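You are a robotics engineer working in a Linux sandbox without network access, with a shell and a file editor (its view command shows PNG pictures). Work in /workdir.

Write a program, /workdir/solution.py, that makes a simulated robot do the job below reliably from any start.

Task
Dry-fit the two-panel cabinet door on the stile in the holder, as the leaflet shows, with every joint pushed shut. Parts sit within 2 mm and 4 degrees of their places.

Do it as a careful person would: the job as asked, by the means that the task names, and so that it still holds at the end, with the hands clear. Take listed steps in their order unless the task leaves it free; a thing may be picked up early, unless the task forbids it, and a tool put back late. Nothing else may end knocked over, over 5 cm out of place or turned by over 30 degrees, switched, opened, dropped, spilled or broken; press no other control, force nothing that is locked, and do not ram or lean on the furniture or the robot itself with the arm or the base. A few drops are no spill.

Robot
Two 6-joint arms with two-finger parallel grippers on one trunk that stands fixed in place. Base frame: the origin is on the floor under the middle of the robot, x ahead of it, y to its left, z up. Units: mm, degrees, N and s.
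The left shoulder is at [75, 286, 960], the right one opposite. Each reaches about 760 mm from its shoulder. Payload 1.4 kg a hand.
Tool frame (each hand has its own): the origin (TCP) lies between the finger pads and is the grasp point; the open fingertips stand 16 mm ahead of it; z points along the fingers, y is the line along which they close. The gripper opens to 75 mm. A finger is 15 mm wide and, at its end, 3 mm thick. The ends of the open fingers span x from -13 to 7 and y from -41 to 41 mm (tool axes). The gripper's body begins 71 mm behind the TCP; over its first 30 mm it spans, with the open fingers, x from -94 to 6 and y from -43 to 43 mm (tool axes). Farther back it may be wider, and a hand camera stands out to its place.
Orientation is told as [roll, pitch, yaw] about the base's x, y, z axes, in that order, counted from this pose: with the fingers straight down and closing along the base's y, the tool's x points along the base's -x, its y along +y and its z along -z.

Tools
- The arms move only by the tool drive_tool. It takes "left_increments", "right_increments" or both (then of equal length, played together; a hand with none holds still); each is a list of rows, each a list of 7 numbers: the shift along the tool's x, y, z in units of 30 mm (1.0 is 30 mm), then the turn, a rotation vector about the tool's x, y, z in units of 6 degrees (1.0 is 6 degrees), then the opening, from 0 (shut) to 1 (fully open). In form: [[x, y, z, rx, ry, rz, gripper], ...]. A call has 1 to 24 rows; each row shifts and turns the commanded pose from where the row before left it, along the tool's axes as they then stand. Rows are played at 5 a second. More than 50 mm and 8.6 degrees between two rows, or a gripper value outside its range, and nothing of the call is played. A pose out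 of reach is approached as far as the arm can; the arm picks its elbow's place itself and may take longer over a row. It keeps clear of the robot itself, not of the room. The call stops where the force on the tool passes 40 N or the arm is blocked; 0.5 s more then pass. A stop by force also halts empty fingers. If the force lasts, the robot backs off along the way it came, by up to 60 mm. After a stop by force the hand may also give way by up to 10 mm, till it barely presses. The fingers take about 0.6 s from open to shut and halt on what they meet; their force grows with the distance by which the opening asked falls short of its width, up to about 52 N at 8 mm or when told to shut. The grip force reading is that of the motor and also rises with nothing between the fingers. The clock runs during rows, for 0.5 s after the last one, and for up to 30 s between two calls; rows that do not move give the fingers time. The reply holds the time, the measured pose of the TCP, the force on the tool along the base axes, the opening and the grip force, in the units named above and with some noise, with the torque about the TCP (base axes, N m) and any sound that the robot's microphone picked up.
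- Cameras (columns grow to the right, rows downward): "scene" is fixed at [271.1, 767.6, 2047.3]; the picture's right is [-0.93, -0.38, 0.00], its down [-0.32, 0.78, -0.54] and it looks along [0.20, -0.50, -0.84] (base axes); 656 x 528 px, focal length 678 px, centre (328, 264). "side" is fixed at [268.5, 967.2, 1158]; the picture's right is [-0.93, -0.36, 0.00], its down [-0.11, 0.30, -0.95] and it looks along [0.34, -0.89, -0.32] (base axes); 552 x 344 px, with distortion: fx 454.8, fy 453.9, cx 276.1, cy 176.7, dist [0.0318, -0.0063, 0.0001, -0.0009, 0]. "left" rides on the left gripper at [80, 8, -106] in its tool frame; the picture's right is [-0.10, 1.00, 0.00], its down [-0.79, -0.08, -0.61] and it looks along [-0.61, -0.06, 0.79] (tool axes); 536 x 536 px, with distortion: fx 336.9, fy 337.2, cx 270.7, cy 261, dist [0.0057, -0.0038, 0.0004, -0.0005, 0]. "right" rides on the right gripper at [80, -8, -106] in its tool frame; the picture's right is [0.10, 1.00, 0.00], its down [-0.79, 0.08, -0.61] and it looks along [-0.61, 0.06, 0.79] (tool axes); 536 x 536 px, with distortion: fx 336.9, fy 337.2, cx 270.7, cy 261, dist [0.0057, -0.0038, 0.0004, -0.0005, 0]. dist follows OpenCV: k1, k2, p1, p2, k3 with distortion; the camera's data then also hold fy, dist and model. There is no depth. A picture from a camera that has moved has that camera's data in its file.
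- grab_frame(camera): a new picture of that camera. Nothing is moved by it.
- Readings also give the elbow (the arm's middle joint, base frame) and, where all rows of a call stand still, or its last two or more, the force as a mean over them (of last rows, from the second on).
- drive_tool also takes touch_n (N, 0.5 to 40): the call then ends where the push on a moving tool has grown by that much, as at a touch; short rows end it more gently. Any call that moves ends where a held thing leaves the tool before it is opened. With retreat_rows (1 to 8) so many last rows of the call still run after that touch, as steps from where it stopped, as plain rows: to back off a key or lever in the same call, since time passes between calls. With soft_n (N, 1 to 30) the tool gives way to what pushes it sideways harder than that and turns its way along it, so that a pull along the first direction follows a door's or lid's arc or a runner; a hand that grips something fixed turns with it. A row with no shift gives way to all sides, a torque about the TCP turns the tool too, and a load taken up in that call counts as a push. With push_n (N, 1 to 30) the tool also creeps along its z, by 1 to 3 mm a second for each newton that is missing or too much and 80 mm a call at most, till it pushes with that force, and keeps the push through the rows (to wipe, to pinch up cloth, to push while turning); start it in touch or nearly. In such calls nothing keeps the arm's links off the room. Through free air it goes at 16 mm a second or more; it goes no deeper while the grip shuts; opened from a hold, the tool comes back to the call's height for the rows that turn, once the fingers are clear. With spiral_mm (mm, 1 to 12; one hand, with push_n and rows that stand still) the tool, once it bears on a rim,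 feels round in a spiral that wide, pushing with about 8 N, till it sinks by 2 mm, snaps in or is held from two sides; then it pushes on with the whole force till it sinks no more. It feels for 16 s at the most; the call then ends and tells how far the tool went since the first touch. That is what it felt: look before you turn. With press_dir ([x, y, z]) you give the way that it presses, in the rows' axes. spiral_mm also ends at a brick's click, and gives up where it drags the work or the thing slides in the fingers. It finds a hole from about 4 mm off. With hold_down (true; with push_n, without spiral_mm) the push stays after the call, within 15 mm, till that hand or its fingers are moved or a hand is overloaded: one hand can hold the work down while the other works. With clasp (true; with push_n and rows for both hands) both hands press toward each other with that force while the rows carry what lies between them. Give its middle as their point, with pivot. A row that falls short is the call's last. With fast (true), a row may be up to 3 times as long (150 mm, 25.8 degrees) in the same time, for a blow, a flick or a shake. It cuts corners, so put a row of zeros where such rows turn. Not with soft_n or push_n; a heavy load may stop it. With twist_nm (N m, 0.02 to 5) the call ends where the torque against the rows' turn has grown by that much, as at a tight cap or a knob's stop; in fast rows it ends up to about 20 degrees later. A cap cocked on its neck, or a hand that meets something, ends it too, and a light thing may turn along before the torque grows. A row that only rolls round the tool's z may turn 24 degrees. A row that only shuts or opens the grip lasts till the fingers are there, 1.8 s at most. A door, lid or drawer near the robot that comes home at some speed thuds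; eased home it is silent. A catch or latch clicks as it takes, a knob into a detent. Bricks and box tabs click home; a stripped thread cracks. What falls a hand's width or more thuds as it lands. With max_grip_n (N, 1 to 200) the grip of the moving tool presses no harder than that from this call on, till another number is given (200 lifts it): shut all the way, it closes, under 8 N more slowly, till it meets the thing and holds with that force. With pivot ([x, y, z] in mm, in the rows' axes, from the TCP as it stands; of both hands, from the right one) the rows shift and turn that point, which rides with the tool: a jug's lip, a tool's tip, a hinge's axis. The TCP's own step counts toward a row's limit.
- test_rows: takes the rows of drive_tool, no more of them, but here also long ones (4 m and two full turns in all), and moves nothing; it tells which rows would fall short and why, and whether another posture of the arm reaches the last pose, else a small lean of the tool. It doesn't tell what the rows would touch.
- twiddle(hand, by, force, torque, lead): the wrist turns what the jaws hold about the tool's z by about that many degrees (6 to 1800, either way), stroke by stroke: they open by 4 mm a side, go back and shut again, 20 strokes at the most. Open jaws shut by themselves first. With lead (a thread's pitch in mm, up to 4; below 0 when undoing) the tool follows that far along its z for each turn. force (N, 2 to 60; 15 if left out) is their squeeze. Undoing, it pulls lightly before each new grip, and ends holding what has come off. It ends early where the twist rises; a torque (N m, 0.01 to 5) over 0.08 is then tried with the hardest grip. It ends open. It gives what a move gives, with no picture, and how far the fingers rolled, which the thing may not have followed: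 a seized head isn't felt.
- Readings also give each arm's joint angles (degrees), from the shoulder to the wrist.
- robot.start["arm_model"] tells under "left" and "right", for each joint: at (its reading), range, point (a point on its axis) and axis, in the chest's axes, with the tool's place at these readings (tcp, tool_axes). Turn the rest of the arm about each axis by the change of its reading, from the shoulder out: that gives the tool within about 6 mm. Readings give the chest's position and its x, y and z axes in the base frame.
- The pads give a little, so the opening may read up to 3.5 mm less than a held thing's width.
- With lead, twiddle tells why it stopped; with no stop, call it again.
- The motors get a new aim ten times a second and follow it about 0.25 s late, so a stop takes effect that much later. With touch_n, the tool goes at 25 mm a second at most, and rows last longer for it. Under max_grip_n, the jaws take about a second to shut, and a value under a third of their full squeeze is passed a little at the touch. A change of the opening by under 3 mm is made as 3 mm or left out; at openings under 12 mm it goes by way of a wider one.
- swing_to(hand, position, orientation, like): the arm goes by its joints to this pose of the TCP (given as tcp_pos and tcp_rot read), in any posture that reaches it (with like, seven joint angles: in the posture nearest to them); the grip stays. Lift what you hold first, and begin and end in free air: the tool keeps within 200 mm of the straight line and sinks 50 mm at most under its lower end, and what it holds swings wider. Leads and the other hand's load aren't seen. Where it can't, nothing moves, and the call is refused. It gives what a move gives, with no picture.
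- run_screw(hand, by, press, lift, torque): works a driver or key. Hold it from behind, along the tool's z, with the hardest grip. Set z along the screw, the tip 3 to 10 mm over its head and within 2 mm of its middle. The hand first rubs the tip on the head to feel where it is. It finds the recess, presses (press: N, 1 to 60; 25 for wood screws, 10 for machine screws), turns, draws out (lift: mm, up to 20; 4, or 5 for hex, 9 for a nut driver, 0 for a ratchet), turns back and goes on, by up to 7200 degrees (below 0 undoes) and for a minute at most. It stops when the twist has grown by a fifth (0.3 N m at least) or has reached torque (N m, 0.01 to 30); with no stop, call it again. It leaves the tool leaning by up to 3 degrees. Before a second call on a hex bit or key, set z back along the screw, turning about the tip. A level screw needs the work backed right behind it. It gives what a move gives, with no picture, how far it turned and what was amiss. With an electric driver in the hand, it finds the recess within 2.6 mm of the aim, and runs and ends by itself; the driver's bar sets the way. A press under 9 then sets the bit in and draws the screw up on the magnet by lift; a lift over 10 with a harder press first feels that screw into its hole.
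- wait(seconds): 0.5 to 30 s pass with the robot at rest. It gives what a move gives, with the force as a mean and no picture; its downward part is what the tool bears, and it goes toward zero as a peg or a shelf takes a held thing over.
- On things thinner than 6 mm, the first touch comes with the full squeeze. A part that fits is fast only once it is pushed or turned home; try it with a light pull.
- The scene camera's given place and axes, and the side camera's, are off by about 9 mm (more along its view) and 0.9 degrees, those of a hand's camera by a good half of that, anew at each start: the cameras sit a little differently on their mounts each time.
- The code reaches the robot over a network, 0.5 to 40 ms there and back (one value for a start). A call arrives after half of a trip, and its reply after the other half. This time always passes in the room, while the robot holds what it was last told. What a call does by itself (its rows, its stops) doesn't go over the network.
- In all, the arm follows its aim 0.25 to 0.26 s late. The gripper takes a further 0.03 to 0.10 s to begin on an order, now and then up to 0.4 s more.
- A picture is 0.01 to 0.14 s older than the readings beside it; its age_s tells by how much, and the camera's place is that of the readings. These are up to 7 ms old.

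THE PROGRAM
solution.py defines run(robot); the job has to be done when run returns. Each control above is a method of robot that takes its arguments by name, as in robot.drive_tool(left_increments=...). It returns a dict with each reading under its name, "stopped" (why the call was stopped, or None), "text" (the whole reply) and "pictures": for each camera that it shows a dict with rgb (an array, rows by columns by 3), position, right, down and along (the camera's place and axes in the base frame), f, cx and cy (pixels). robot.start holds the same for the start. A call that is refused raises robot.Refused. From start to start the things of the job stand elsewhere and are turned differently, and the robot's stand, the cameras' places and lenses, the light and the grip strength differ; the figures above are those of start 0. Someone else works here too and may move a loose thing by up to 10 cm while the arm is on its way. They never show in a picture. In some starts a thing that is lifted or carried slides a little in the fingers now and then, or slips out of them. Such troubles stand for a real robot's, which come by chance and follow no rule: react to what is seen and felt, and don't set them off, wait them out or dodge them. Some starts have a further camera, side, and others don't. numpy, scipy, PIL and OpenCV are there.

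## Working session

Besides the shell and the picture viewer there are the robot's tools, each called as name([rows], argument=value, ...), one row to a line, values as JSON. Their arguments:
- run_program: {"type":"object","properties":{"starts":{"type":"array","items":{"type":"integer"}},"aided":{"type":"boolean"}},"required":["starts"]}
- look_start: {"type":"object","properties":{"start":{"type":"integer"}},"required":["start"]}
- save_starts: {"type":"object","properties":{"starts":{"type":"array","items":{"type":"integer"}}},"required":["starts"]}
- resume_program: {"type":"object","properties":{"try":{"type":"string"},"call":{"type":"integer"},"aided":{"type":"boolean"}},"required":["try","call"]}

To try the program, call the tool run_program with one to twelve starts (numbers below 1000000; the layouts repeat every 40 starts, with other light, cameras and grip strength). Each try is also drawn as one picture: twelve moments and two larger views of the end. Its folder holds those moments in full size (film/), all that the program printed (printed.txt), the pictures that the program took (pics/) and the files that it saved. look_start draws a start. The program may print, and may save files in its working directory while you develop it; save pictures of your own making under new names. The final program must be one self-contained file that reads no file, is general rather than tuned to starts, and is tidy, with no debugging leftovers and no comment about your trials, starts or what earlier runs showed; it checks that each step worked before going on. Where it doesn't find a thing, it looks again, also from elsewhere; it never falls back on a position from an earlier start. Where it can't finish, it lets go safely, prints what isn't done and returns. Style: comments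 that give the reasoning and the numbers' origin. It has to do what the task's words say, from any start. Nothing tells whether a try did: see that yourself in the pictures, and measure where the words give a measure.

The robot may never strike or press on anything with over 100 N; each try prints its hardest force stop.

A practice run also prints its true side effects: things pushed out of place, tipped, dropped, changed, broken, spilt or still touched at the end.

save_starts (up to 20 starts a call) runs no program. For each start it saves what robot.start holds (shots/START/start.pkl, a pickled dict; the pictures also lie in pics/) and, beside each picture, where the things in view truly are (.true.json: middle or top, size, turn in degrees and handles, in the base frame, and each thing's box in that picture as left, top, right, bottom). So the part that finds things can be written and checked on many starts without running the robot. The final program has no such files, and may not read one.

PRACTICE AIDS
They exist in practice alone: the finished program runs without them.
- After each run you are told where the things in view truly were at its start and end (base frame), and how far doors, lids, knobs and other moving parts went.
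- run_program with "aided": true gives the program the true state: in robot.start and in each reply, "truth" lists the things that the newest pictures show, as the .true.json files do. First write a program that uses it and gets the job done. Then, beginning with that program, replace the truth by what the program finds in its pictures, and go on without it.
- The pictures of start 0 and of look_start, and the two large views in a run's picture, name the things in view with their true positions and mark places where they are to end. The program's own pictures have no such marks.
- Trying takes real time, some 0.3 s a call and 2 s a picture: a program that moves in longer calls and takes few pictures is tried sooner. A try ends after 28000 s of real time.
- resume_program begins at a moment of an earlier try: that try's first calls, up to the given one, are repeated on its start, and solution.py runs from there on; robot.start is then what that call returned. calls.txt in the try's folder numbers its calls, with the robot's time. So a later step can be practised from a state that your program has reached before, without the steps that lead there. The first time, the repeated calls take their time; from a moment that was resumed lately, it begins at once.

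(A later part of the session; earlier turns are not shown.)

```bash
cd /workdir; cat src/f_*.py src/h_*.py
```

```text
# ---------------------------------------------------------------------------
# The parts: how they can be gripped, and where they go
# ---------------------------------------------------------------------------

HALF_TURNS = [pose(R) for R in (EYE, rz(180), rx(180), ry(180))]
TWIST = HALF_TURNS[3]                   # takes the groove of a stile or end rail to its other side


def grips(closing, points, approaches, beyond, cost=0.0):
    """Tool poses that close along a part's axis, with the tips `beyond` mm past a point."""
    return [(pose(np.column_stack([np.cross(y, z), y, z]), p + (beyond - 16) * z), closing, cost)
            for p in np.array(points, float) for z in approaches
            for y in (EYE[closing], -EYE[closing])]


def fan(middle, axis, angles):
    return turn(axis, np.array(angles)) @ middle


class Kind:
    """`flips` leave the part the same; the grasps are given once and repeated for every flip."""

    def __init__(self, shape, weight, flips, grasps, lift=32, leans=(0,)):
        self.shape, self.weight, self.flips = shape, weight, np.array(flips)
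        self.lift, self.leans, self.lopsided = lift, leans, len(flips) < 4
        radius = shape.half[1]
        x, z = grid(*[np.linspace(radius - h, h - radius, int(np.ceil(h / 9)) + 1)
                      for h in shape.half[::2]])
        self.balls, self.radii = np.column_stack([x, 0 * x, z]), np.full(len(x), radius)
        rows = {tuple((flip @ T).round(1).ravel() + 0.0): (flip @ T, 2 * shape.half[axis], cost)
                for flip in HALF_TURNS for T, axis, cost in grasps}
        T, width, cost = map(np.array, zip(*rows.values()))
        palm = hand_centres(T, width)[:, ~FINGER_BALLS]
        free = box_gaps(palm, HAND_BALLS[~FINGER_BALLS, 3], np.eye(4), shape.half).min(1) > 5
        self.grasps = Grasps(T[free], width[free], cost[free], self.way_out(T[free]))

    def way_out(self, grasps):
        """How far a hand has to draw back from a grasp till even shut fingers are 12 mm clear."""
        steps = np.arange(24, 130, 6)
        fingers = hand_centres(grasps[..., None, :, :] @ shift(z=-steps), 0)[..., FINGER_BALLS, :]
        gaps = box_gaps(fingers, HAND_BALLS[FINGER_BALLS, 3], np.eye(4), self.shape.half).min(-1)
        return steps[(gaps > 12).argmax(-1)]

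    def flip_between(self, a, b, within):
        """The flip that turns pose a into pose b, to within so many degrees, or None."""
        return next((flip for flip in self.flips if norm(log6(inv(a @ flip) @ b)[3:]) < within), None)


class Grasps:
    def __init__(self, T, width, cost, back):
        self.T, self.width, self.cost, self.back = T, width, cost, back
        self.approach = np.maximum(back, 42)    # from this far back the part is looked at

    def __getitem__(self, index):
        return Grasps(self.T[index], self.width[index], self.cost[index], self.back[index])


def rail_grasps():
    """Across the width the fingers cross the grooves; along them they could slip in."""
    return (grips(0, [(0, 0, z) for z in (0, 22, 44)], fan(Y, 0, range(-60, 61, 15)), 5)
            + grips(1, [(0, 0, z) for z in (0, 25, 50)], fan(-Z, 1, range(0, 151, 30)), 3, 0.1))


# Weights are those of pine, beech and plywood of these sizes.
TENON_KIND = Kind(TENON, 0.04, HALF_TURNS,
                  grips(0, [(0, 0, 10.5)], fan(-Z, 0, (0, 20, 35, 45, 52, 60, 70, 80, 90)), 6.5)
                  + grips(0, [(0, 0, 10.5)], fan(-Z, 0, (60, 75, 90, 105, 120)), 1.0, 1.0)
                  + grips(1, [(0, 0, 10.5)], fan(-Z, 1, (0, 25, 50, 75)), 4.5, 0.2))
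NARROW_KIND = Kind(NARROW_RAIL, 0.5, HALF_TURNS[::2], rail_grasps())
WIDE_KIND = Kind(WIDE_RAIL, 0.6, HALF_TURNS, rail_grasps())
STILE_KIND = Kind(STILE, 1.5, HALF_TURNS[:2], [
    grasp for x in (0, 32, 60) for grasp in
    grips(1, [(x, 0, 8)], fan(-Z, 1, range(-60, 61, 15)), 2, x / 150)
    + (grips(2, [(x, 0, 0)], fan(Y, 2, range(-45, 46, 15)), 5, x / 150) if x else [])],
    45, (0, 10, 20, 30, 40))
PANEL_KIND = Kind(PANEL, 0.6, HALF_TURNS,
                  grips(1, [(x, 0, 60) for x in (0, 24, 48)], fan(-Z, 1, range(-60, 61, 20)), 3)
                  + grips(1, [(x, 0, z) for x in (48.5, 25) for z in (0, 30, 58)],
                          fan(-X, 1, (-60, -40, -20, -8, 0, 8, 20, 40, 60)), 3), 40)


class Part(Body):
    shape = property(lambda self: self.kind.shape)      # a closer look may change a rail's kind

    def __init__(self, name, kind, T=np.eye(4), carrier=None):
        self.name, self.kind, self.T, self.carrier, self.examined = name, kind, T, carrier, False
        self.jammed = False             # in its seat, so that it has to come out again
        self.home = carrier and (carrier, inv(carrier.T) @ T)       # its place in its tray


def kit():
    """All that is to be found on the bench, in groups that move as one."""
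    def tray(name, shape, part, kind, places):
        body = Body(name, shape, shift(z=TABLE + shape.half[2]))
        return [body] + [Part(part, kind, shift(x, y, TABLE + z), body) for x, y, z in places]

    return [[Body("leaflet", LEAFLET, shift(z=TABLE))],
            tray("stand", STAND, "panel", PANEL_KIND, [(0, -28, 78), (0, 28, 78)]),
            tray("block", BLOCK, "tenon", TENON_KIND, zip(*grid((-32.5, 32.5), (-50, 0, 50), [25]))),
            *([Part(name, kind)] for name, kind in [("stile", STILE_KIND), ("rail", NARROW_KIND)] * 2
              + [("rail", WIDE_KIND)])]


def upward(T):
    """The pose, turned over about its x axis if need be so that its z axis points up."""
    return T if T[2, 2] > 0 else T @ HALF_TURNS[2]


class Seat:
    """A part's place on its base. It goes in straight down, and meets its mates `entry` mm above.

    Each of its `ways` is an angle by which the part may lean toward the robot (where the arm
    does not reach otherwise), a height at which the hand lets go, and the cost of that. `joints`
    are the places along it where it is a push fit, and `pushes` the forces that the grip passes
    on. A part for a long, blunt slot comes in tilted by `wedge` degrees, one edge first. The seat
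    sways with its `rails`, which can lean by 7 degrees and swivel by 4 on their tenons.
    """

    def __init__(self, name, kind, base, offset, entry, ways, joints=(), pushes=(), wedge=0,
                 rails=()):
        self.name, self.kind, self.base, self.offset = name, kind, base, offset
        self.entry, self.ways, self.joints = entry, ways, joints
        self.pushes, self.wedge, self.rails = pushes, wedge, rails
        self.part = None

    @property
    def upright(self):
        return (self.base.part if isinstance(self.base, Seat) else self.base).T @ self.offset

    @property
    def T(self):
        if not self.rails:
            return self.upright
        ideal, actual, weights = [], [], np.tile((5, 5, 1), len(self.rails))
        for rail in self.rails:
            groove = 19 * np.sign((inv(rail.offset) @ self.offset)[0, 3]) * (self.kind is PANEL_KIND)
            points = np.array([(-6, 0, 65), (6, 0, 65), (0, 0, -65)]) + groove * X
            ideal += [*apply(rail.upright, points)]
            actual += [*apply(rail.part.T, points) - rail.gaps(rail.part.T) * Z]
        a, b = (np.average(points, 0, weights) for points in (ideal, actual))
        R = Rotation.align_vectors(actual - b, ideal - a, weights)[0].as_matrix()
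        return pose(R, b - R @ a) @ self.upright

    def flip(self, part):
        """How a part that is at least started into this seat is turned in it, or else None."""
        misses = self.misses(part.T)
        if part.kind is self.kind and not part.jammed and np.abs(misses[:, :2]).max() < 4 and (
                -4 < misses[:, 2].max() < self.entry - 1):
            return self.kind.flip_between(self.T, part.T, 12)

    def snap(self, T):
        """The pose nearest to T that the seat allows: only height and a little tilt are free."""
        place, half = self.T, self.kind.shape.half
        if self.gaps(T).max() < 0.5:
            return place
        # The play is about half a millimetre at the mouth; a long part tilts by its joints' gaps.
        off = log6(inv(place) @ T)
        loose = 0.6 / max(self.entry - abs(off[2]), 8) / DEG
        tilt = np.clip(off[3:5], -loose, loose)
        tilt[1] = off[4] if half[0] > 50 else tilt[1]
        foot = Z * (8 - half[2]) * np.sign(place[2, 2])
        return place @ shift(z=off[2]) @ about(foot, rx(tilt[0]) @ ry(tilt[1]))

    def gaps(self, T):
        """How far each joint stands open."""
        ends = self.kind.shape.half[0] * np.array([-1, 1])
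        return np.interp(self.joints or [0], ends, self.misses(T)[:, 2])

    def misses(self, T):
        """How far each end of the lower edge of a part at T is off: along, across and up."""
        half = self.kind.shape.half
        off = inv(upward(self.T)) @ T
        ends = np.array([(s * half[0], 0, -half[2]) for s in (-1, 1)])
        return apply(off, ends * np.sign(np.diag(off)[:3])) - ends


def seats(holder):
    """The leaflet's six steps. A tenon goes in by half its length; the grooves are 8.6 mm deep."""
    def tenons(name, z, rails):
        return [Seat(f"{name} {place} tenon", TENON_KIND, stile, shift(x, 0, z), 19.5,
                     [(0, 0, 0), (0, 6, 0.8)], [0], (14, 22), rails=rails[i:i + 1])
                for i, (place, x) in enumerate(places)]

    places = list(zip(("left", "middle", "right"), MORTISES))
    stile = Seat("lower stile", STILE_KIND, holder, np.eye(4), 30, pushes=(4, 4, 5), wedge=8,
                 ways=[(0, 0, 0)] + [(lean, 24, 0.3 + (lean / 12) ** 2)
                                     for lean in (4, 8, 12, 15, 19, 24, 30)])
    rails = [Seat(f"{place} rail", NARROW_KIND if x else WIDE_KIND, stile,
                  pose(rz(180 * (x > 0)), (x, 0, 87.5)), 19.5, [(0, 0, 0)], [0], (16, 26, 34))
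             for place, x in places]
    # Once in its grooves a panel slides on by its own weight. A leaning one would bind in them, so
    # where the arm reaches no other way, it is only set into their mouth and stood up from there.
    ways = ([(0, hold, hold / 150) for hold in (20, 50, 80, 100)]
            + [(lean, 133, 1.0 + lean / 20) for lean in (0, 3, 6, 10, 14, 18, 23, 28)])
    panels = [Seat(f"{place} panel", PANEL_KIND, stile, shift(x, 0, 86), 138.6, ways, rails=rails[i:i + 2])
              for i, (place, x) in enumerate(zip(("left", "right"), BAYS))]
    # The panel farther to the side goes first, as the hand's camera then hangs into the other bay.
    panels.sort(key=lambda seat: -abs(apply(holder.T, seat.offset[:3, 3])[1]))
    top = Seat("upper stile", STILE_KIND, stile, pose(rx(180), (0, 0, 175)), 19.5,
               [(0, 0, 0), (0, 9, 0.2), (0, 14, 0.5), (0, 17, 0.9)], MORTISES, (16,), rails=rails)
    return [stile, *tenons("lower", 22.5, []), *rails, *panels, *tenons("upper", 152.5, rails), top]


# ---------------------------------------------------------------------------
# Planning: which hand grips a part how, and whether it has to change hands on its way
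# ---------------------------------------------------------------------------

HANDOVER = 1.0                          # costs are counted in hand-overs


def cramp(gap, leeway, fine=False):
    """What it costs to work close to things, or close to the arm's limits."""
    return np.where((gap > 0.5) & (leeway > 1), 0.7 * np.clip(1 - gap / 8, 0, 1)
                    + (1.8 if fine else 0.6) * np.clip(1 - leeway / 35, 0, 1) ** 2, np.inf)


def strain(arm, poses, opening, things):
    """What it costs the arm to take up each of a few poses in turn, for a stack of such choices."""
    q, leeway = arm.solve(poses)
    leeway, gap = leeway.min(0), np.zeros(leeway.shape[1:])
    gap[leeway > 1] = body_gap(arm.balls(q[:, leeway > 1], opening), ARM_RADII, things).min(0)
    return cramp(gap, leeway)


def pick_pose(arm, part, grasp, lean):
    """Where the jaws shut. A leaning hand tips the part into line as it grips and lifts."""
    T = part.T @ grasp
    across = unit(T[..., :3, 1] * (1, 1, 0))
    outward = np.sign((across * (T[..., :3, 3] - (60, 300 * arm.side, 0))).sum(-1, keepdims=True))
    return tipped(T, np.cross(across * outward, Z), lean)


def pick_opening(width, lean):
    return np.minimum(width + 20 + lean / 2, OPEN)


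def pick_options(cell, arm, part):
    """The cost of each grasp for taking the part from where it rests, and the lean it needs."""
    grasps = part.kind.grasps
    best, leans = np.full(len(grasps.T), np.inf), np.zeros(len(grasps.T))
    for lean in part.kind.leans:
        T = pick_pose(arm, part, grasps.T, lean)
        q, leeway = arm.solve(np.array([T, T @ shift(z=-grasps.approach / 2),
                                        T @ shift(z=-grasps.approach), shift(z=part.kind.lift) @ T]))
        leeway, cost = leeway.min(0), grasps.cost + (lean / 25) ** 2
        i = np.flatnonzero((leeway > 1) & (cost < best))
        balls = arm.balls(q[:3, i], pick_opening(grasps.width[i], lean))
        cost = cost[i] + cramp(body_gap(balls, ARM_RADII, cell.obstacles()).min(0), leeway[i])
        leans[i[cost < best[i]]] = lean
        best[i] = np.minimum(best[i], cost)
    return best, leans


def pick_cost(cell, part):
    return min(pick_options(cell, arm, part)[0].min() for arm in cell.arms)


class Fitting:
    """One way to put a part into its seat: turned by a flip, and leaning toward the robot."""

    def __init__(self, seat, flip, lean, hold):
        self.seat, self.flip, self.lean, self.hold = seat, flip, lean, hold
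        self.tilt = max(lean, seat.wedge)       # as it arrives

    def tool(self, grasp, height, tilt, beyond=0.0):
        """The tool's pose with the part above its seat, tilted toward the robot about its foot.

        The foot is the near lower edge, `beyond` mm farther from the robot than in the seat.
        """
        seat, half = self.seat, self.seat.kind.shape.half
        # Deep in its seat, the part takes the rails along.
        T = seat.upright if seat.rails and height < seat.entry - 8 else seat.T
        axis, up = T[:3, 0] * -np.sign(T[1, 0]), upward(T)[:3, 2]
        away = np.cross(up, axis)
        T = pose(EYE, up * height + away * beyond) @ T
        return tipped(T @ self.flip @ grasp, axis, tilt, T[:3, 3] - up * half[2] - away * half[1])


def seat_options(cell, arm, part, seat, grasps):
    """The cost of each grasp for fitting the part, and the way that it would be fitted."""
    best, ways = np.full(len(grasps.T), np.inf), np.full(len(grasps.T), None)
    things = cell.obstacles(part)
    for (lean, hold, extra), flip in itertools.product(seat.ways, part.kind.flips):
        way = Fitting(seat, flip, lean, hold)
        cost = grasps.cost + extra
        i = np.flatnonzero(cost < best)
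        G = grasps.T[i]
        last = way.tool(G, hold, lean)
        back = grasps.back[i] * (part.shape is not PANEL)       # a panel drops out of the way
        q, leeway = arm.solve(np.array([last, last @ shift(z=-back), way.tool(G, seat.entry - 2, lean),
                                        way.tool(G, seat.entry + 10, way.tilt)]))
        leeway = leeway.min(0) - 3
        i, q, leeway = i[leeway > 1], q[:, leeway > 1], leeway[leeway > 1]
        gap = body_gap(arm.balls(q, grasps.width[i] + 6), ARM_RADII, things).min(0)
        cost = cost[i] + cramp(gap, leeway, True) + bool(seat.joints) * arm.give(q[0]) / 25
        ways[i[cost < best[i]]] = way
        best[i] = np.minimum(best[i], cost)
    return best, ways


class Meetings:
    """Random poses of a part in the air over the bench, where both hands may reach it."""

    def __init__(self, cell, part):
        self.cell, self.part, count = cell, part, 700
        x = max(cell.holder.T[0, 3] - 150, 390)
        self.T = pose(Rotation.random(count, random_state=cell.rng).as_matrix(),
                      cell.rng.uniform((x - 30, -70, 860), (x + 40, 70, 1080), (count, 3)))

    def reached(self, arm, grasps):
        return arm.solve(self.T @ grasps.T[:, None])[1] > 20

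    def costs(self, giver, given, taken):
        """For every pair of a grasp of the giver and one of the other hand."""
        chances = self.reached(giver, given) @ self.reached(giver.other, taken).T.astype(float)
        cost = np.full(chances.shape, np.inf)
        holding = hand_centres(given.T, given.width + 6)
        taking = hand_centres(taken.T, pick_opening(taken.width, 0) - 6)
        for i, row in enumerate(chances):
            j = np.flatnonzero(row > 1)
            gap = ball_gap(holding[i], HAND_BALLS[:, 3], taking[j], HAND_BALLS[:, 3])
            cost[i, j] = np.where(gap > 4, HANDOVER + 1 / row[j] + np.clip(1 - gap / 16, 0, 1),
                                  np.inf)
        return cost

    def best(self, giver, given, taken):
        """The part's pose at which one pair of grasps has the most room, or None."""
        taker, kind, things = giver.other, self.part.kind, self.cell.obstacles(self.part)
        (a, a_leeway), (b, b_leeway) = (
            arm.solve(self.T @ G.T @ shift(z=np.linspace(0, -G.approach, 3))[:, None])
            for arm, G in ((giver, given), (taker, taken)))
        leeway = np.minimum(a_leeway, b_leeway).min(0)
        i = np.flatnonzero(leeway > 8)
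        a, b = giver.balls(a[:, i], given.width + 8), taker.balls(b[:, i], taken.width + 14)
        part, arms = apply(self.T[i], kind.balls), slice(len(HAND_BALLS), None)
        room = np.minimum.reduce([
            body_gap(a, ARM_RADII, things).min(0), body_gap(b, ARM_RADII, things).min(0),
            body_gap(part, kind.radii, things),
            *(ball_gap(p[0][:, arms], ARM_RADII[arms], q[0], ARM_RADII) for p, q in ((a, b), (b, a))),
            *(ball_gap(p[0][:, arms], ARM_RADII[arms], part, kind.radii) for p in (a, b))])
        hands = np.minimum(ball_gap(a[0], ARM_RADII, b, ARM_RADII),
                           ball_gap(a, ARM_RADII, b[0], ARM_RADII)).min(0)
        cost = self.T[i, 2, 3] / 200 - np.minimum(room, 45) / 30 - np.minimum(leeway[i], 50) / 50
        cost[(room < 18) | (hands < 2)] = np.inf
        return self.T[i[cost.argmin()]] if np.isfinite(cost).any() else None


def cheapest(cost, count):
    index = np.argsort(cost)[:count]
    return index[np.isfinite(cost[index])]


class Plan:
    """The cheapest chain of grasps from where a part is into its seat; only its start is kept.

    `arm` has or takes the part by `grasp` (leaning by `lean`). It then fits it in the `way`
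    given, or else passes it on at the pose `meeting` to the other hand's grasp `taken`.
    """

    def __init__(self, cell, part, seat):
        self.part, grasps, self.cost = part, part.kind.grasps[:], np.inf
        # What has failed is not just repeated: each setback makes the choice more random.
        grasps.cost = grasps.cost + cell.rng.uniform(0, 0.2 * min(cell.setbacks, 6), len(grasps.cost))
        self.way = self.meeting = None
        ends = {arm: seat_options(cell, arm, part, seat, grasps) for arm in cell.arms}
        holder = cell.hand_with(part)
        if holder:
            held = Grasps(holder.grasp[None], np.array([holder.width]),
                          np.array([0.5 * max(holder.failures - 1, 0)]), part.kind.way_out(holder.grasp[None]))
            starts = {holder: (held, np.zeros(1), np.zeros(1))}
        else:
            starts = {arm: (grasps, *pick_options(cell, arm, part)) for arm in cell.arms}
        for arm, (first, cost, leans) in starts.items():
            end, ways = seat_options(cell, arm, part, seat, first) if holder else ends[arm]
            i = np.argmin(cost + end)
            if cost[i] + end[i] < self.cost:
                self.cost, self.way = cost[i] + end[i], ways[i]
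                self.arm, self.grasp, self.lean = arm, first[i], leans[i]
        meetings = Meetings(cell, part)
        for twice, (arm, (first, cost, leans)) in itertools.product((0, 1), starts.items()):
            end = ends[arm if twice else arm.other][0]
            if cost.min() + end.min() + (1 + twice) * HANDOVER >= self.cost:
                continue
            i, k = cheapest(cost, 12 if twice else 36), cheapest(end, 16 if twice else 48)
            if twice:
                j = np.arange(len(grasps.T))
                back = meetings.costs(arm, grasps[k], grasps).T + end[k]
            else:
                j, back = k, end[k, None]
            there = cost[i, None] + meetings.costs(arm, first[i], grasps[j]) + grasps.cost[j]
            for _ in range(25):
                total = there + back.min(1)
                a, b = np.unravel_index(total.argmin(), total.shape)
                c = back[b].argmin()
                if total[a, b] >= self.cost:
                    break
                if twice and meetings.best(arm.other, grasps[j[b]], grasps[k[c]]) is None:
                    back[b, c] = np.inf
                elif (meeting := meetings.best(arm, first[i[a]], grasps[j[b]])) is None:
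                    there[a, b] = np.inf
                else:
                    self.cost, self.way, self.meeting = total[a, b], None, meeting
                    self.arm, self.grasp, self.lean = arm, first[i[a]], leans[i[a]]
                    self.taken = grasps[j[b]]
```

```bash
cd /workdir; cat src/g_*.py
```

```text
# ---------------------------------------------------------------------------
# The work cell: what is known of the things, looking at them, and getting past them
# ---------------------------------------------------------------------------

SOFT = 0.5                              # less support than this: not seen where it was expected
GOOD = 0.68                             # with more support, no better place is looked for
ASKEW = 2.5                             # a rail that leans by more degrees has to be set upright
MIDDLE = np.array([575.0, 0])           # of where a holder can be that both arms reach
# Where an arm waits: beside its shoulder or, if it would there hide the bench, farther back.
PARKS = np.array([(-85, 0, 88, 80, 90, 0), (-140, 40, 50, 80, 90, 0)], float)


def tipped(T, axis, angle, centre=None):
    """Tool poses turned about an axis through their pinch, or through another centre."""
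    R = exp6(np.concatenate([0 * axis * angle, axis * angle], -1))[..., :3, :3]
    centre = apply(T, PINCH) if centre is None else centre
    return pose(R, centre - (R @ centre[..., None])[..., 0]) @ T


def squared(grasp):
    """The nearest grasp at which both pads lie flat on the part."""
    closing = grasp[:3, 1]
    axis = EYE[np.abs(closing).argmax()] * np.sign(closing[np.abs(closing).argmax()])
    grasp = tipped(grasp, unit(np.cross(closing, axis)), angle_between(closing, axis))
    return shift(*-axis * (axis @ grasp[:3, 3])) @ grasp


@functools.lru_cache(maxsize=8)
def zones(x, y, tall):
    """The room that the arms keep out of, for a holder at x and y."""
    # The robot's own trunk, other people's benches on both sides, odds and ends along the back.
    boxes = [((-150, -460, 0), (160, 460, 850)), ((x + 300, y - 650, 0), (x + 900, y + 650, 1500))] + [
        ((x - 300, y + side * 650, 0), (x + 500, y + side * 1400, 930)) for side in (-1, 1)]
    if tall:    # the leaflet stands behind the holder; the panels' stand may be nearer
        boxes += [((x + near, y - 650, 0), (x + 300, y + 650, top)) for near, top in ((40, 1010), (-100, 890))]
    return [Body("zone", block_shape(2 * half), shift(*middle))
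            for middle, half in (bounds(corners(*box)) for box in boxes)]


class Cell:
    def __init__(self, robot):
        self.robot, self.bodies = robot, []
        self.left, self.right = self.arms = [Arm(robot, name) for name in ("left", "right")]
        self.left.other, self.right.other = self.right, self.left
        self.rng = np.random.default_rng(1)
        self.holder, self.door = None, []       # door: the parts that are in their seats
        self.seats = []
        self.scene = None                       # the scene camera's pose, once known
        self.setbacks = 0                       # at the present step
        self.missing = kit()                    # groups of bodies whose place is not known
        self.mirages = []                       # names and places of finds that may have been false
        self.displaced = {}                     # where things stood that have to be put back
        eye = np.array(robot.start["pictures"]["scene"]["position"], float)
        sights = unit(np.column_stack(grid(range(350, 801, 50), range(-550, 551, 50), [TABLE])) - eye)
        for arm in self.arms:
            balls = arm.balls(PARKS[0]) - eye
            hidden = (norm(balls) ** 2 - (sights @ balls.T) ** 2 < (ARM_RADII + 10) ** 2).any(1)
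            arm.parked = PARKS[int(hidden.mean() > 0.02)]

    @property
    def centre(self):
        return self.holder.T[:2, 3] if self.holder else MIDDLE

    @property
    def fixed(self):
        return [self.holder, *self.door] if self.holder else []

    def group(self, body):
        """A body by itself, or a tray followed by all that stands in it."""
        tray = body.carrier or body
        return [tray] + [other for other in self.bodies if other.carrier is tray]

    def leaders(self):
        return [body for body in self.bodies if not body.carrier and body not in self.fixed]

    def lose(self, body):
        group = self.group(body)
        group[0].examined = False
        for bodies in (self.bodies, self.door):
            bodies[:] = [other for other in bodies if other not in group]
        self.missing.append(group)

    def open_seats(self):
        return [seat for seat in self.seats if seat.part not in self.door]

    def seat(self, seat, part, flip):
        """From now on the part counts as a piece of the door, with the axes of its seat."""
        seat.part, part.T, part.examined = part, seat.snap(part.T @ inv(flip)), True
        self.door.append(part)

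    def hand_with(self, part):
        return next((arm for arm in self.arms if arm.held is part), None)

    # -- looking

    def picture(self, camera):
        view = View(self.robot.grab_frame(camera=camera)["pictures"][camera])
        view.screens = [arm.screen() for arm in self.arms]
        return view

    def view(self, arm):
        view = self.picture(arm.name)
        view.T = arm.tool() @ arm.mount
        return view

    def look(self, arms, freedoms=(), reach=12, views=None, least=SOFT, widths=(1,)):
        """Fits the hand cameras, and what the freedoms set free, to new pictures.

        While the fit is not good, the vital freedoms are widened by the next of the `widths`.
        Nothing is changed unless their bodies were found, or are out of sight.
        """
        views = views or [self.view(arm) for arm in arms]
        freed = [body for freedom in freedoms for body in freedom.members]
        vital, trials = [freedom.members for freedom in freedoms if freedom.vital], []
        for width in widths:
            cameras = [Freedom([view] + [arm.held] * bool(arm.held), view.T, arm.camera_doubt())
                       for arm, view in zip(arms, views)]
            widened = [Freedom(f.members, f.frame, f.spread * (width if f.vital else 1)) for f in freedoms]
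            fit = Fit(views, list(dict.fromkeys(self.fixed + freed)), self.bodies, widened + cameras,
                      reach * width ** 0.8)
            worst = min([fit.support()[0] * (fit.support()[1] > 8)] + [
                share for share, length in map(fit.support, vital) if length > 5])
            trials.append((fit.evidence(None) - 5 * np.log(width), worst, fit, fit.x, cameras))
            fit.place(0 * fit.x)
            if worst > GOOD:
                break
        _, worst, fit, x, cameras = max(trials, key=lambda trial: (trial[1] > least, trial[0]))
        fit.found = worst > least
        if not fit.found:
            return fit
        fit.place(x)
        for arm, view, camera in zip(arms, views, cameras):
            share, length = fit.support(self.fixed, view)
            if share > 0.6 and length > 60:
                arm.learn(view.T, fit.covariance(camera))
            arm.fix(view.T)
        for arm in self.arms:
            if arm.held:
                arm.grasp = inv(arm.held.T) @ arm.tool() if arm.held in freed else arm.grasp
        return fit

    def locate(self, arms, freedoms, reach=12, least=SOFT):
        """A look that has to succeed."""
        fit = self.look(arms, freedoms, reach, None, least, (1, 2, 4))
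        if not fit.found:
            raise Setback(f"the {freedoms[0].members[0].name} is not where it should be")
        return fit.views

    def resting(self, body, mm):
        """A loose thing can slide on the bench; so can a tray, with all that stands in it."""
        group = self.group(body)
        return Freedom(group, pose(EYE, group[0].T[:3, 3]), [mm, mm, 0.4, 0.3, 0.3, mm / 3])

    def loose(self, body, mm):
        """As above; besides, a part in a tray has 1.5 mm of play, and leans by up to 6 degrees."""
        return [self.resting(body, mm)] + [
            Freedom([part], part.T @ shift(z=8 - part.shape.half[2]),
                    [1, 0.4, 0.3, min(mm / 2, 4), 0.3, 0.3], vital=part is body)
            for part in self.group(body)[1:] if part is body or part.shape is PANEL]

    def lean(self, rail):
        return log6(inv(self.door[0].T) @ rail.part.T @ inv(rail.offset))[3]

    def rocking(self):
        """The freedoms of the door so far, once the play in it is set back to its middle.

        It has about 1 mm along the holder. The rails right themselves, unless the panels' weight
        keeps them leaning.
        """
        seated = [seat for seat in self.seats if seat.part in self.door]
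        rails = [seat for seat in seated if seat.part.name == "rail"]
        offsets = [inv(seat.T) @ seat.snap(seat.part.T) for seat in seated]
        offsets[0] = offsets[0] @ shift(np.clip((inv(self.holder.T) @ self.door[0].T)[0, 3], -1.2, 1.2))
        leans = {rail: self.lean(rail) for rail in rails if abs(self.lean(rail)) > ASKEW}
        for seat, offset in zip(seated, offsets):
            seat.part.T = seat.T @ offset
            if seat in leans:
                seat.part.T = self.door[0].T @ about(22.5 * Z, rx(leans[seat])) @ seat.offset
        freedoms = [Freedom(list(self.door), self.holder.T @ shift(z=-22.5),
                            [0.6, 0.25, 0.3, 0.4, 0.1, 0.08], vital=False)]
        groups = [[seat.part for seat in seated if seat is rail or seat.rails == [rail]]
                  for rail in rails] + [[seat.part] for seat in seated if len(seat.rails) > 1]
        for group in groups:
            foot = self.door[0].T @ shift((inv(self.door[0].T) @ group[0].T)[0, 3], 0, 22.5)
            freedoms.append(Freedom(group, foot, [0.5, 0.3, 0, 1.0, 0, 35 / group[0].shape.half[0]],
                                    vital=False))
        if groups:
            freedoms.append(Freedom(sum(groups, []), self.door[0].T @ shift(z=22.5), [0, 0, 0, 2, 0, 0]))
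        return freedoms

    @staticmethod
    def in_jaws(arm, mm=2.5, degrees=5.0):
        """A gripped part can slide along the pads and turn about the line of closing."""
        arm.grasp = squared(arm.grasp)
        arm.carry()
        return Freedom([arm.held], arm.tool() @ shift(*PINCH), [mm, 0.4, mm, 0.8, degrees, 0.8])

    # -- getting about

    def obstacles(self, *but):
        """While something tall is missing, all the room that it might take up is kept out of."""
        tall = any(body.shape is LEAFLET or body.shape is PANEL and body.carrier
                   for group in self.missing for body in group)
        return [body for body in self.bodies if body not in but] + zones(*self.centre, tall)

    def gaps(self, arm, q, opening=None, but=()):
        """How far the arm, and what it holds, stays clear of all else in these postures."""
        balls, other = arm.balls(q, opening), arm.other.balls()
        things = self.obstacles(arm.held, *but)
        gap = np.minimum(body_gap(balls, ARM_RADII, things),
                         ball_gap(balls, ARM_RADII, other, ARM_RADII))
        if arm.held:
            kind = arm.held.kind
            part = apply(arm.tool(q) @ inv(arm.grasp), kind.balls)
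            own = slice(len(HAND_BALLS), None)
            gap = np.minimum.reduce([
                gap, body_gap(part, kind.radii, things), ball_gap(part, kind.radii, other, ARM_RADII),
                ball_gap(part, kind.radii, balls[..., own, :], ARM_RADII[own])])
        return gap

    def route(self, arm, goal):
        """The shortest clear way over a few likely stops; its legs are only checked when needed."""
        ends = np.array([arm.q, goal])
        tools, end_gaps = arm.tool(ends), self.gaps(arm, ends)

        def clear(q):
            # The soft arm strays by about 10 mm on the way; near the ends less room must do.
            away = norm(arm.tool(q)[:, None, :3, 3] - tools[:, :3, 3])
            needed = np.minimum((end_gaps - 2 + 0.25 * away).min(1), 20 if arm.sightings else 45)
            return self.gaps(arm, q) > needed

        stops = [shift(back, 0, up) @ tools @ shift(z=out) for back, up, out in
                 ((0, 50, 0), (0, 0, -60), (-40, 110, 0), (-90, 60, 0), (-90, 190, 0))]
        stops, leeway = arm.solve(np.vstack(stops))
        stops = stops[leeway > 2]
        for count in (0, 60, 200):
            share = self.rng.uniform(size=(count, 6))
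            extra = ends[0] + share * (ends[1] - ends[0]) + self.rng.normal(size=(count, 6)) * 22
            nodes = np.clip(np.vstack([stops, extra - (0, 15, 0, 0, 0, 0)]), LOW + 4, HIGH - 4)
            nodes[:, 2] = np.maximum(nodes[:, 2], 22)
            nodes = np.vstack([ends, nodes[clear(nodes)]]) if len(nodes) else ends
            length = norm((nodes[:, None] - nodes) * (8, 8, 6, 4, 3, 2)) + 30
            checked = set()
            for _ in range(150):
                total, before = dijkstra(length, indices=1, return_predecessors=True)
                if np.isinf(total[0]):
                    break
                way = [0]
                while way[-1] != 1:
                    way.append(before[way[-1]])
                for a, b in set(zip(way, way[1:])) - checked:
                    leg = np.linspace(nodes[a], nodes[b], int(length[a, b] / 18) + 2)[1:-1]
                    if not clear(leg).all():
                        length[a, b] = length[b, a] = np.inf
                        break
                    checked.add((a, b))
                else:
                    return list(nodes[way[1:]])
        raise NoWay(f"the {arm.name} arm finds no clear way")

    def travel(self, arm, T):
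        arm.local = np.eye(4)
        arm.carry()
        goal, leeway = arm.solve(T)
        if leeway < -3:
            raise NoWay(f"the {arm.name} arm does not reach")
        arm.through(self.route(arm, np.clip(goal, LOW, HIGH)), 24 if arm.held else 32, free=True)

    def shut(self, arm):
        """Shuts an empty hand, where nothing can get between its fingers."""
        if self.gaps(arm, arm.q, 0) < 4:
            self.park(arm)
        arm.jaws(0)
        if arm.width > 4:
            arm.jaws(arm.width + 16)
            raise Setback(f"something is between the {arm.name} fingers")

    def park(self, arm):
        if norm(arm.q - arm.parked) > 12:
            arm.local = np.eye(4)
            self.travel(arm, arm.tool(arm.parked))

    def watch(self, arm, points, avoid=(), across=(), fresh=(), dips=(8, 22, 36, 50, 65),
              ranges=(190, 260, 340)):
        """Takes the arm's camera to where it sees the points, off the other arm's postures `avoid`.

        A line of sight at right angles to the ways `across` is preferred, and a posture unlike the
        postures `fresh`.
        """
        middle = points.mean(0)
        heading, dip, spin, far = grid(range(-100, 101, 20), dips, range(-90, 91, 45), ranges)
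        # The fingers fill the picture's lower half, so the points go 16 degrees above its middle.
        sight = rz(heading) @ ry(dip)
        upside_down = np.array([[0, 0, 1], [1, 0, 0], [0, 1, 0]])
        cameras = pose(sight @ upside_down @ rz(spin) @ rx(-16),
                       middle - far[:, None] * sight[..., 0])
        q, leeway = arm.solve(cameras @ inv(arm.mount))
        cost = far / 200 + np.abs(spin) / 400 + norm(q - arm.q) / 400
        for way in across:
            cost += 1.5 * np.abs(sight[..., 0] @ way)
        for posture in fresh:
            cost += 3 * np.exp(-(norm(q - posture) / 60) ** 2)
        index = np.flatnonzero(leeway > 10)
        index = index[self.gaps(arm, q[index]) > (22 if arm.sightings else 55)]
        other, screens = arm.other, [arm.other.screen()]
        walls = [body for body in self.fixed if not overlaps(points, [body])]
        for posture in avoid:
            index = index[ball_gap(arm.balls(q[index]), ARM_RADII, *other.laden(posture, OPEN)) > 30]
            screens = [Body("hand", screens[0].shape, other.tool(posture))]
        local = apply(inv(cameras), points)
        slope = local[..., :2] / np.maximum(local[..., 2:], 1)
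        seen = (np.abs(slope) < 0.72).all(2) & (slope[..., 1] < -0.05)
        index = index[np.argsort((cost - 5 * seen.mean(1))[index])][:120]
        for i in index:
            seen[i] &= first_hit(cameras[i, :3, 3], points, screens + walls) > 1
        for i in index[np.argsort((cost - 5 * seen.mean(1))[index])][:15:3]:
            with contextlib.suppress(NoWay):
                return self.travel(arm, cameras[i] @ inv(arm.mount))
        raise NoWay(f"the {arm.name} arm finds no place to look from")

    def attend(self, arm, poses, points):
        """Brings the arm to the first of its poses, with the other hand watching from the side."""
        # The robot also keeps the aims of a hard push clear of the other arm.
        q, _ = arm.solve(np.array(poses))
        pushing = q[-1] + arm.lead(q[-1], -Z * min(35, LONGEST_LEAD / arm.give(q[-1])))
        watch = functools.partial(self.watch, arm.other, points, avoid=[pushing, (pushing + q[-1]) / 2, *q],
                                  across=[(poses[0] @ arm.mount)[:3, 2]])
        try:
            watch()
            self.travel(arm, poses[0])
        except NoWay as e:
            say('NOWAY', e)
            with contextlib.suppress(NoWay):
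                self.park(arm.other)
            self.travel(arm, poses[0])
            with contextlib.suppress(NoWay):
                watch()

    # -- the cameras on the hands

    def find_fingers(self, arm):
        """Locates the camera on its mount from the fingertips, seen dark against the wall."""
        for pitch, heading in ((78, -10), (88, -35), (70, 10), (95, 0)):
            self.travel(arm, pose(rz(heading * arm.side) @ ry(-pitch) @ DOWN,
                                  (450, 300 * arm.side, 1120)))
            mounts = []
            for opening in (45, OPEN):
                arm.jaws(opening)
                mounts.append(mount_from_tips(self.picture(arm.name), arm.side, opening))
            if np.abs(log6(inv(mounts[0]) @ mounts[1])).max() < 1.5:
                arm.mount, arm.mounted = mounts[1], True
                return
        raise Setback(f"the {arm.name} camera does not show its fingertips")


def mount_from_tips(view, side, width):
    """The camera's pose in the tool's frame that puts both fingertips where the picture has them."""
    view.T = nominal = camera_mount(side)
    tips = np.array([(FINGERTIP + width / 2 * Y) * (1, sign, 1) for sign in (-1, 1)])
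    seen = []
    for tip in tips:
        # A window round the tip, enlarged five times and turned so that the tip points up.
        at, beside = view.project(np.array([tip, tip + Y]))
        right = unit(beside - at)
        up = np.array([right[1], -right[0]])
        v, u = np.mgrid[-45:45:0.2, -45:45:0.2]
        where = (at + u[..., None] * right - v[..., None] * up).astype(np.float32)
        grey = cv2.remap(view.channels[..., 0], where, None, cv2.INTER_CUBIC)
        dark = grey < (np.percentile(grey, 3) + np.percentile(grey, 60)) / 2
        top = np.argmax(dark.any(1))
        seen.append(where[top, int(np.flatnonzero(dark[top:top + 7].any(0)).mean()) if dark.any()
                          else 0])

    def misses(x):
        view.T = nominal @ exp6([*x[:3], 0, 0, x[3]])
        return np.append((view.project(tips) - seen).ravel(), x[3] / 5)

    misses(least_squares(misses, np.zeros(4)).x)
    return view.T
```

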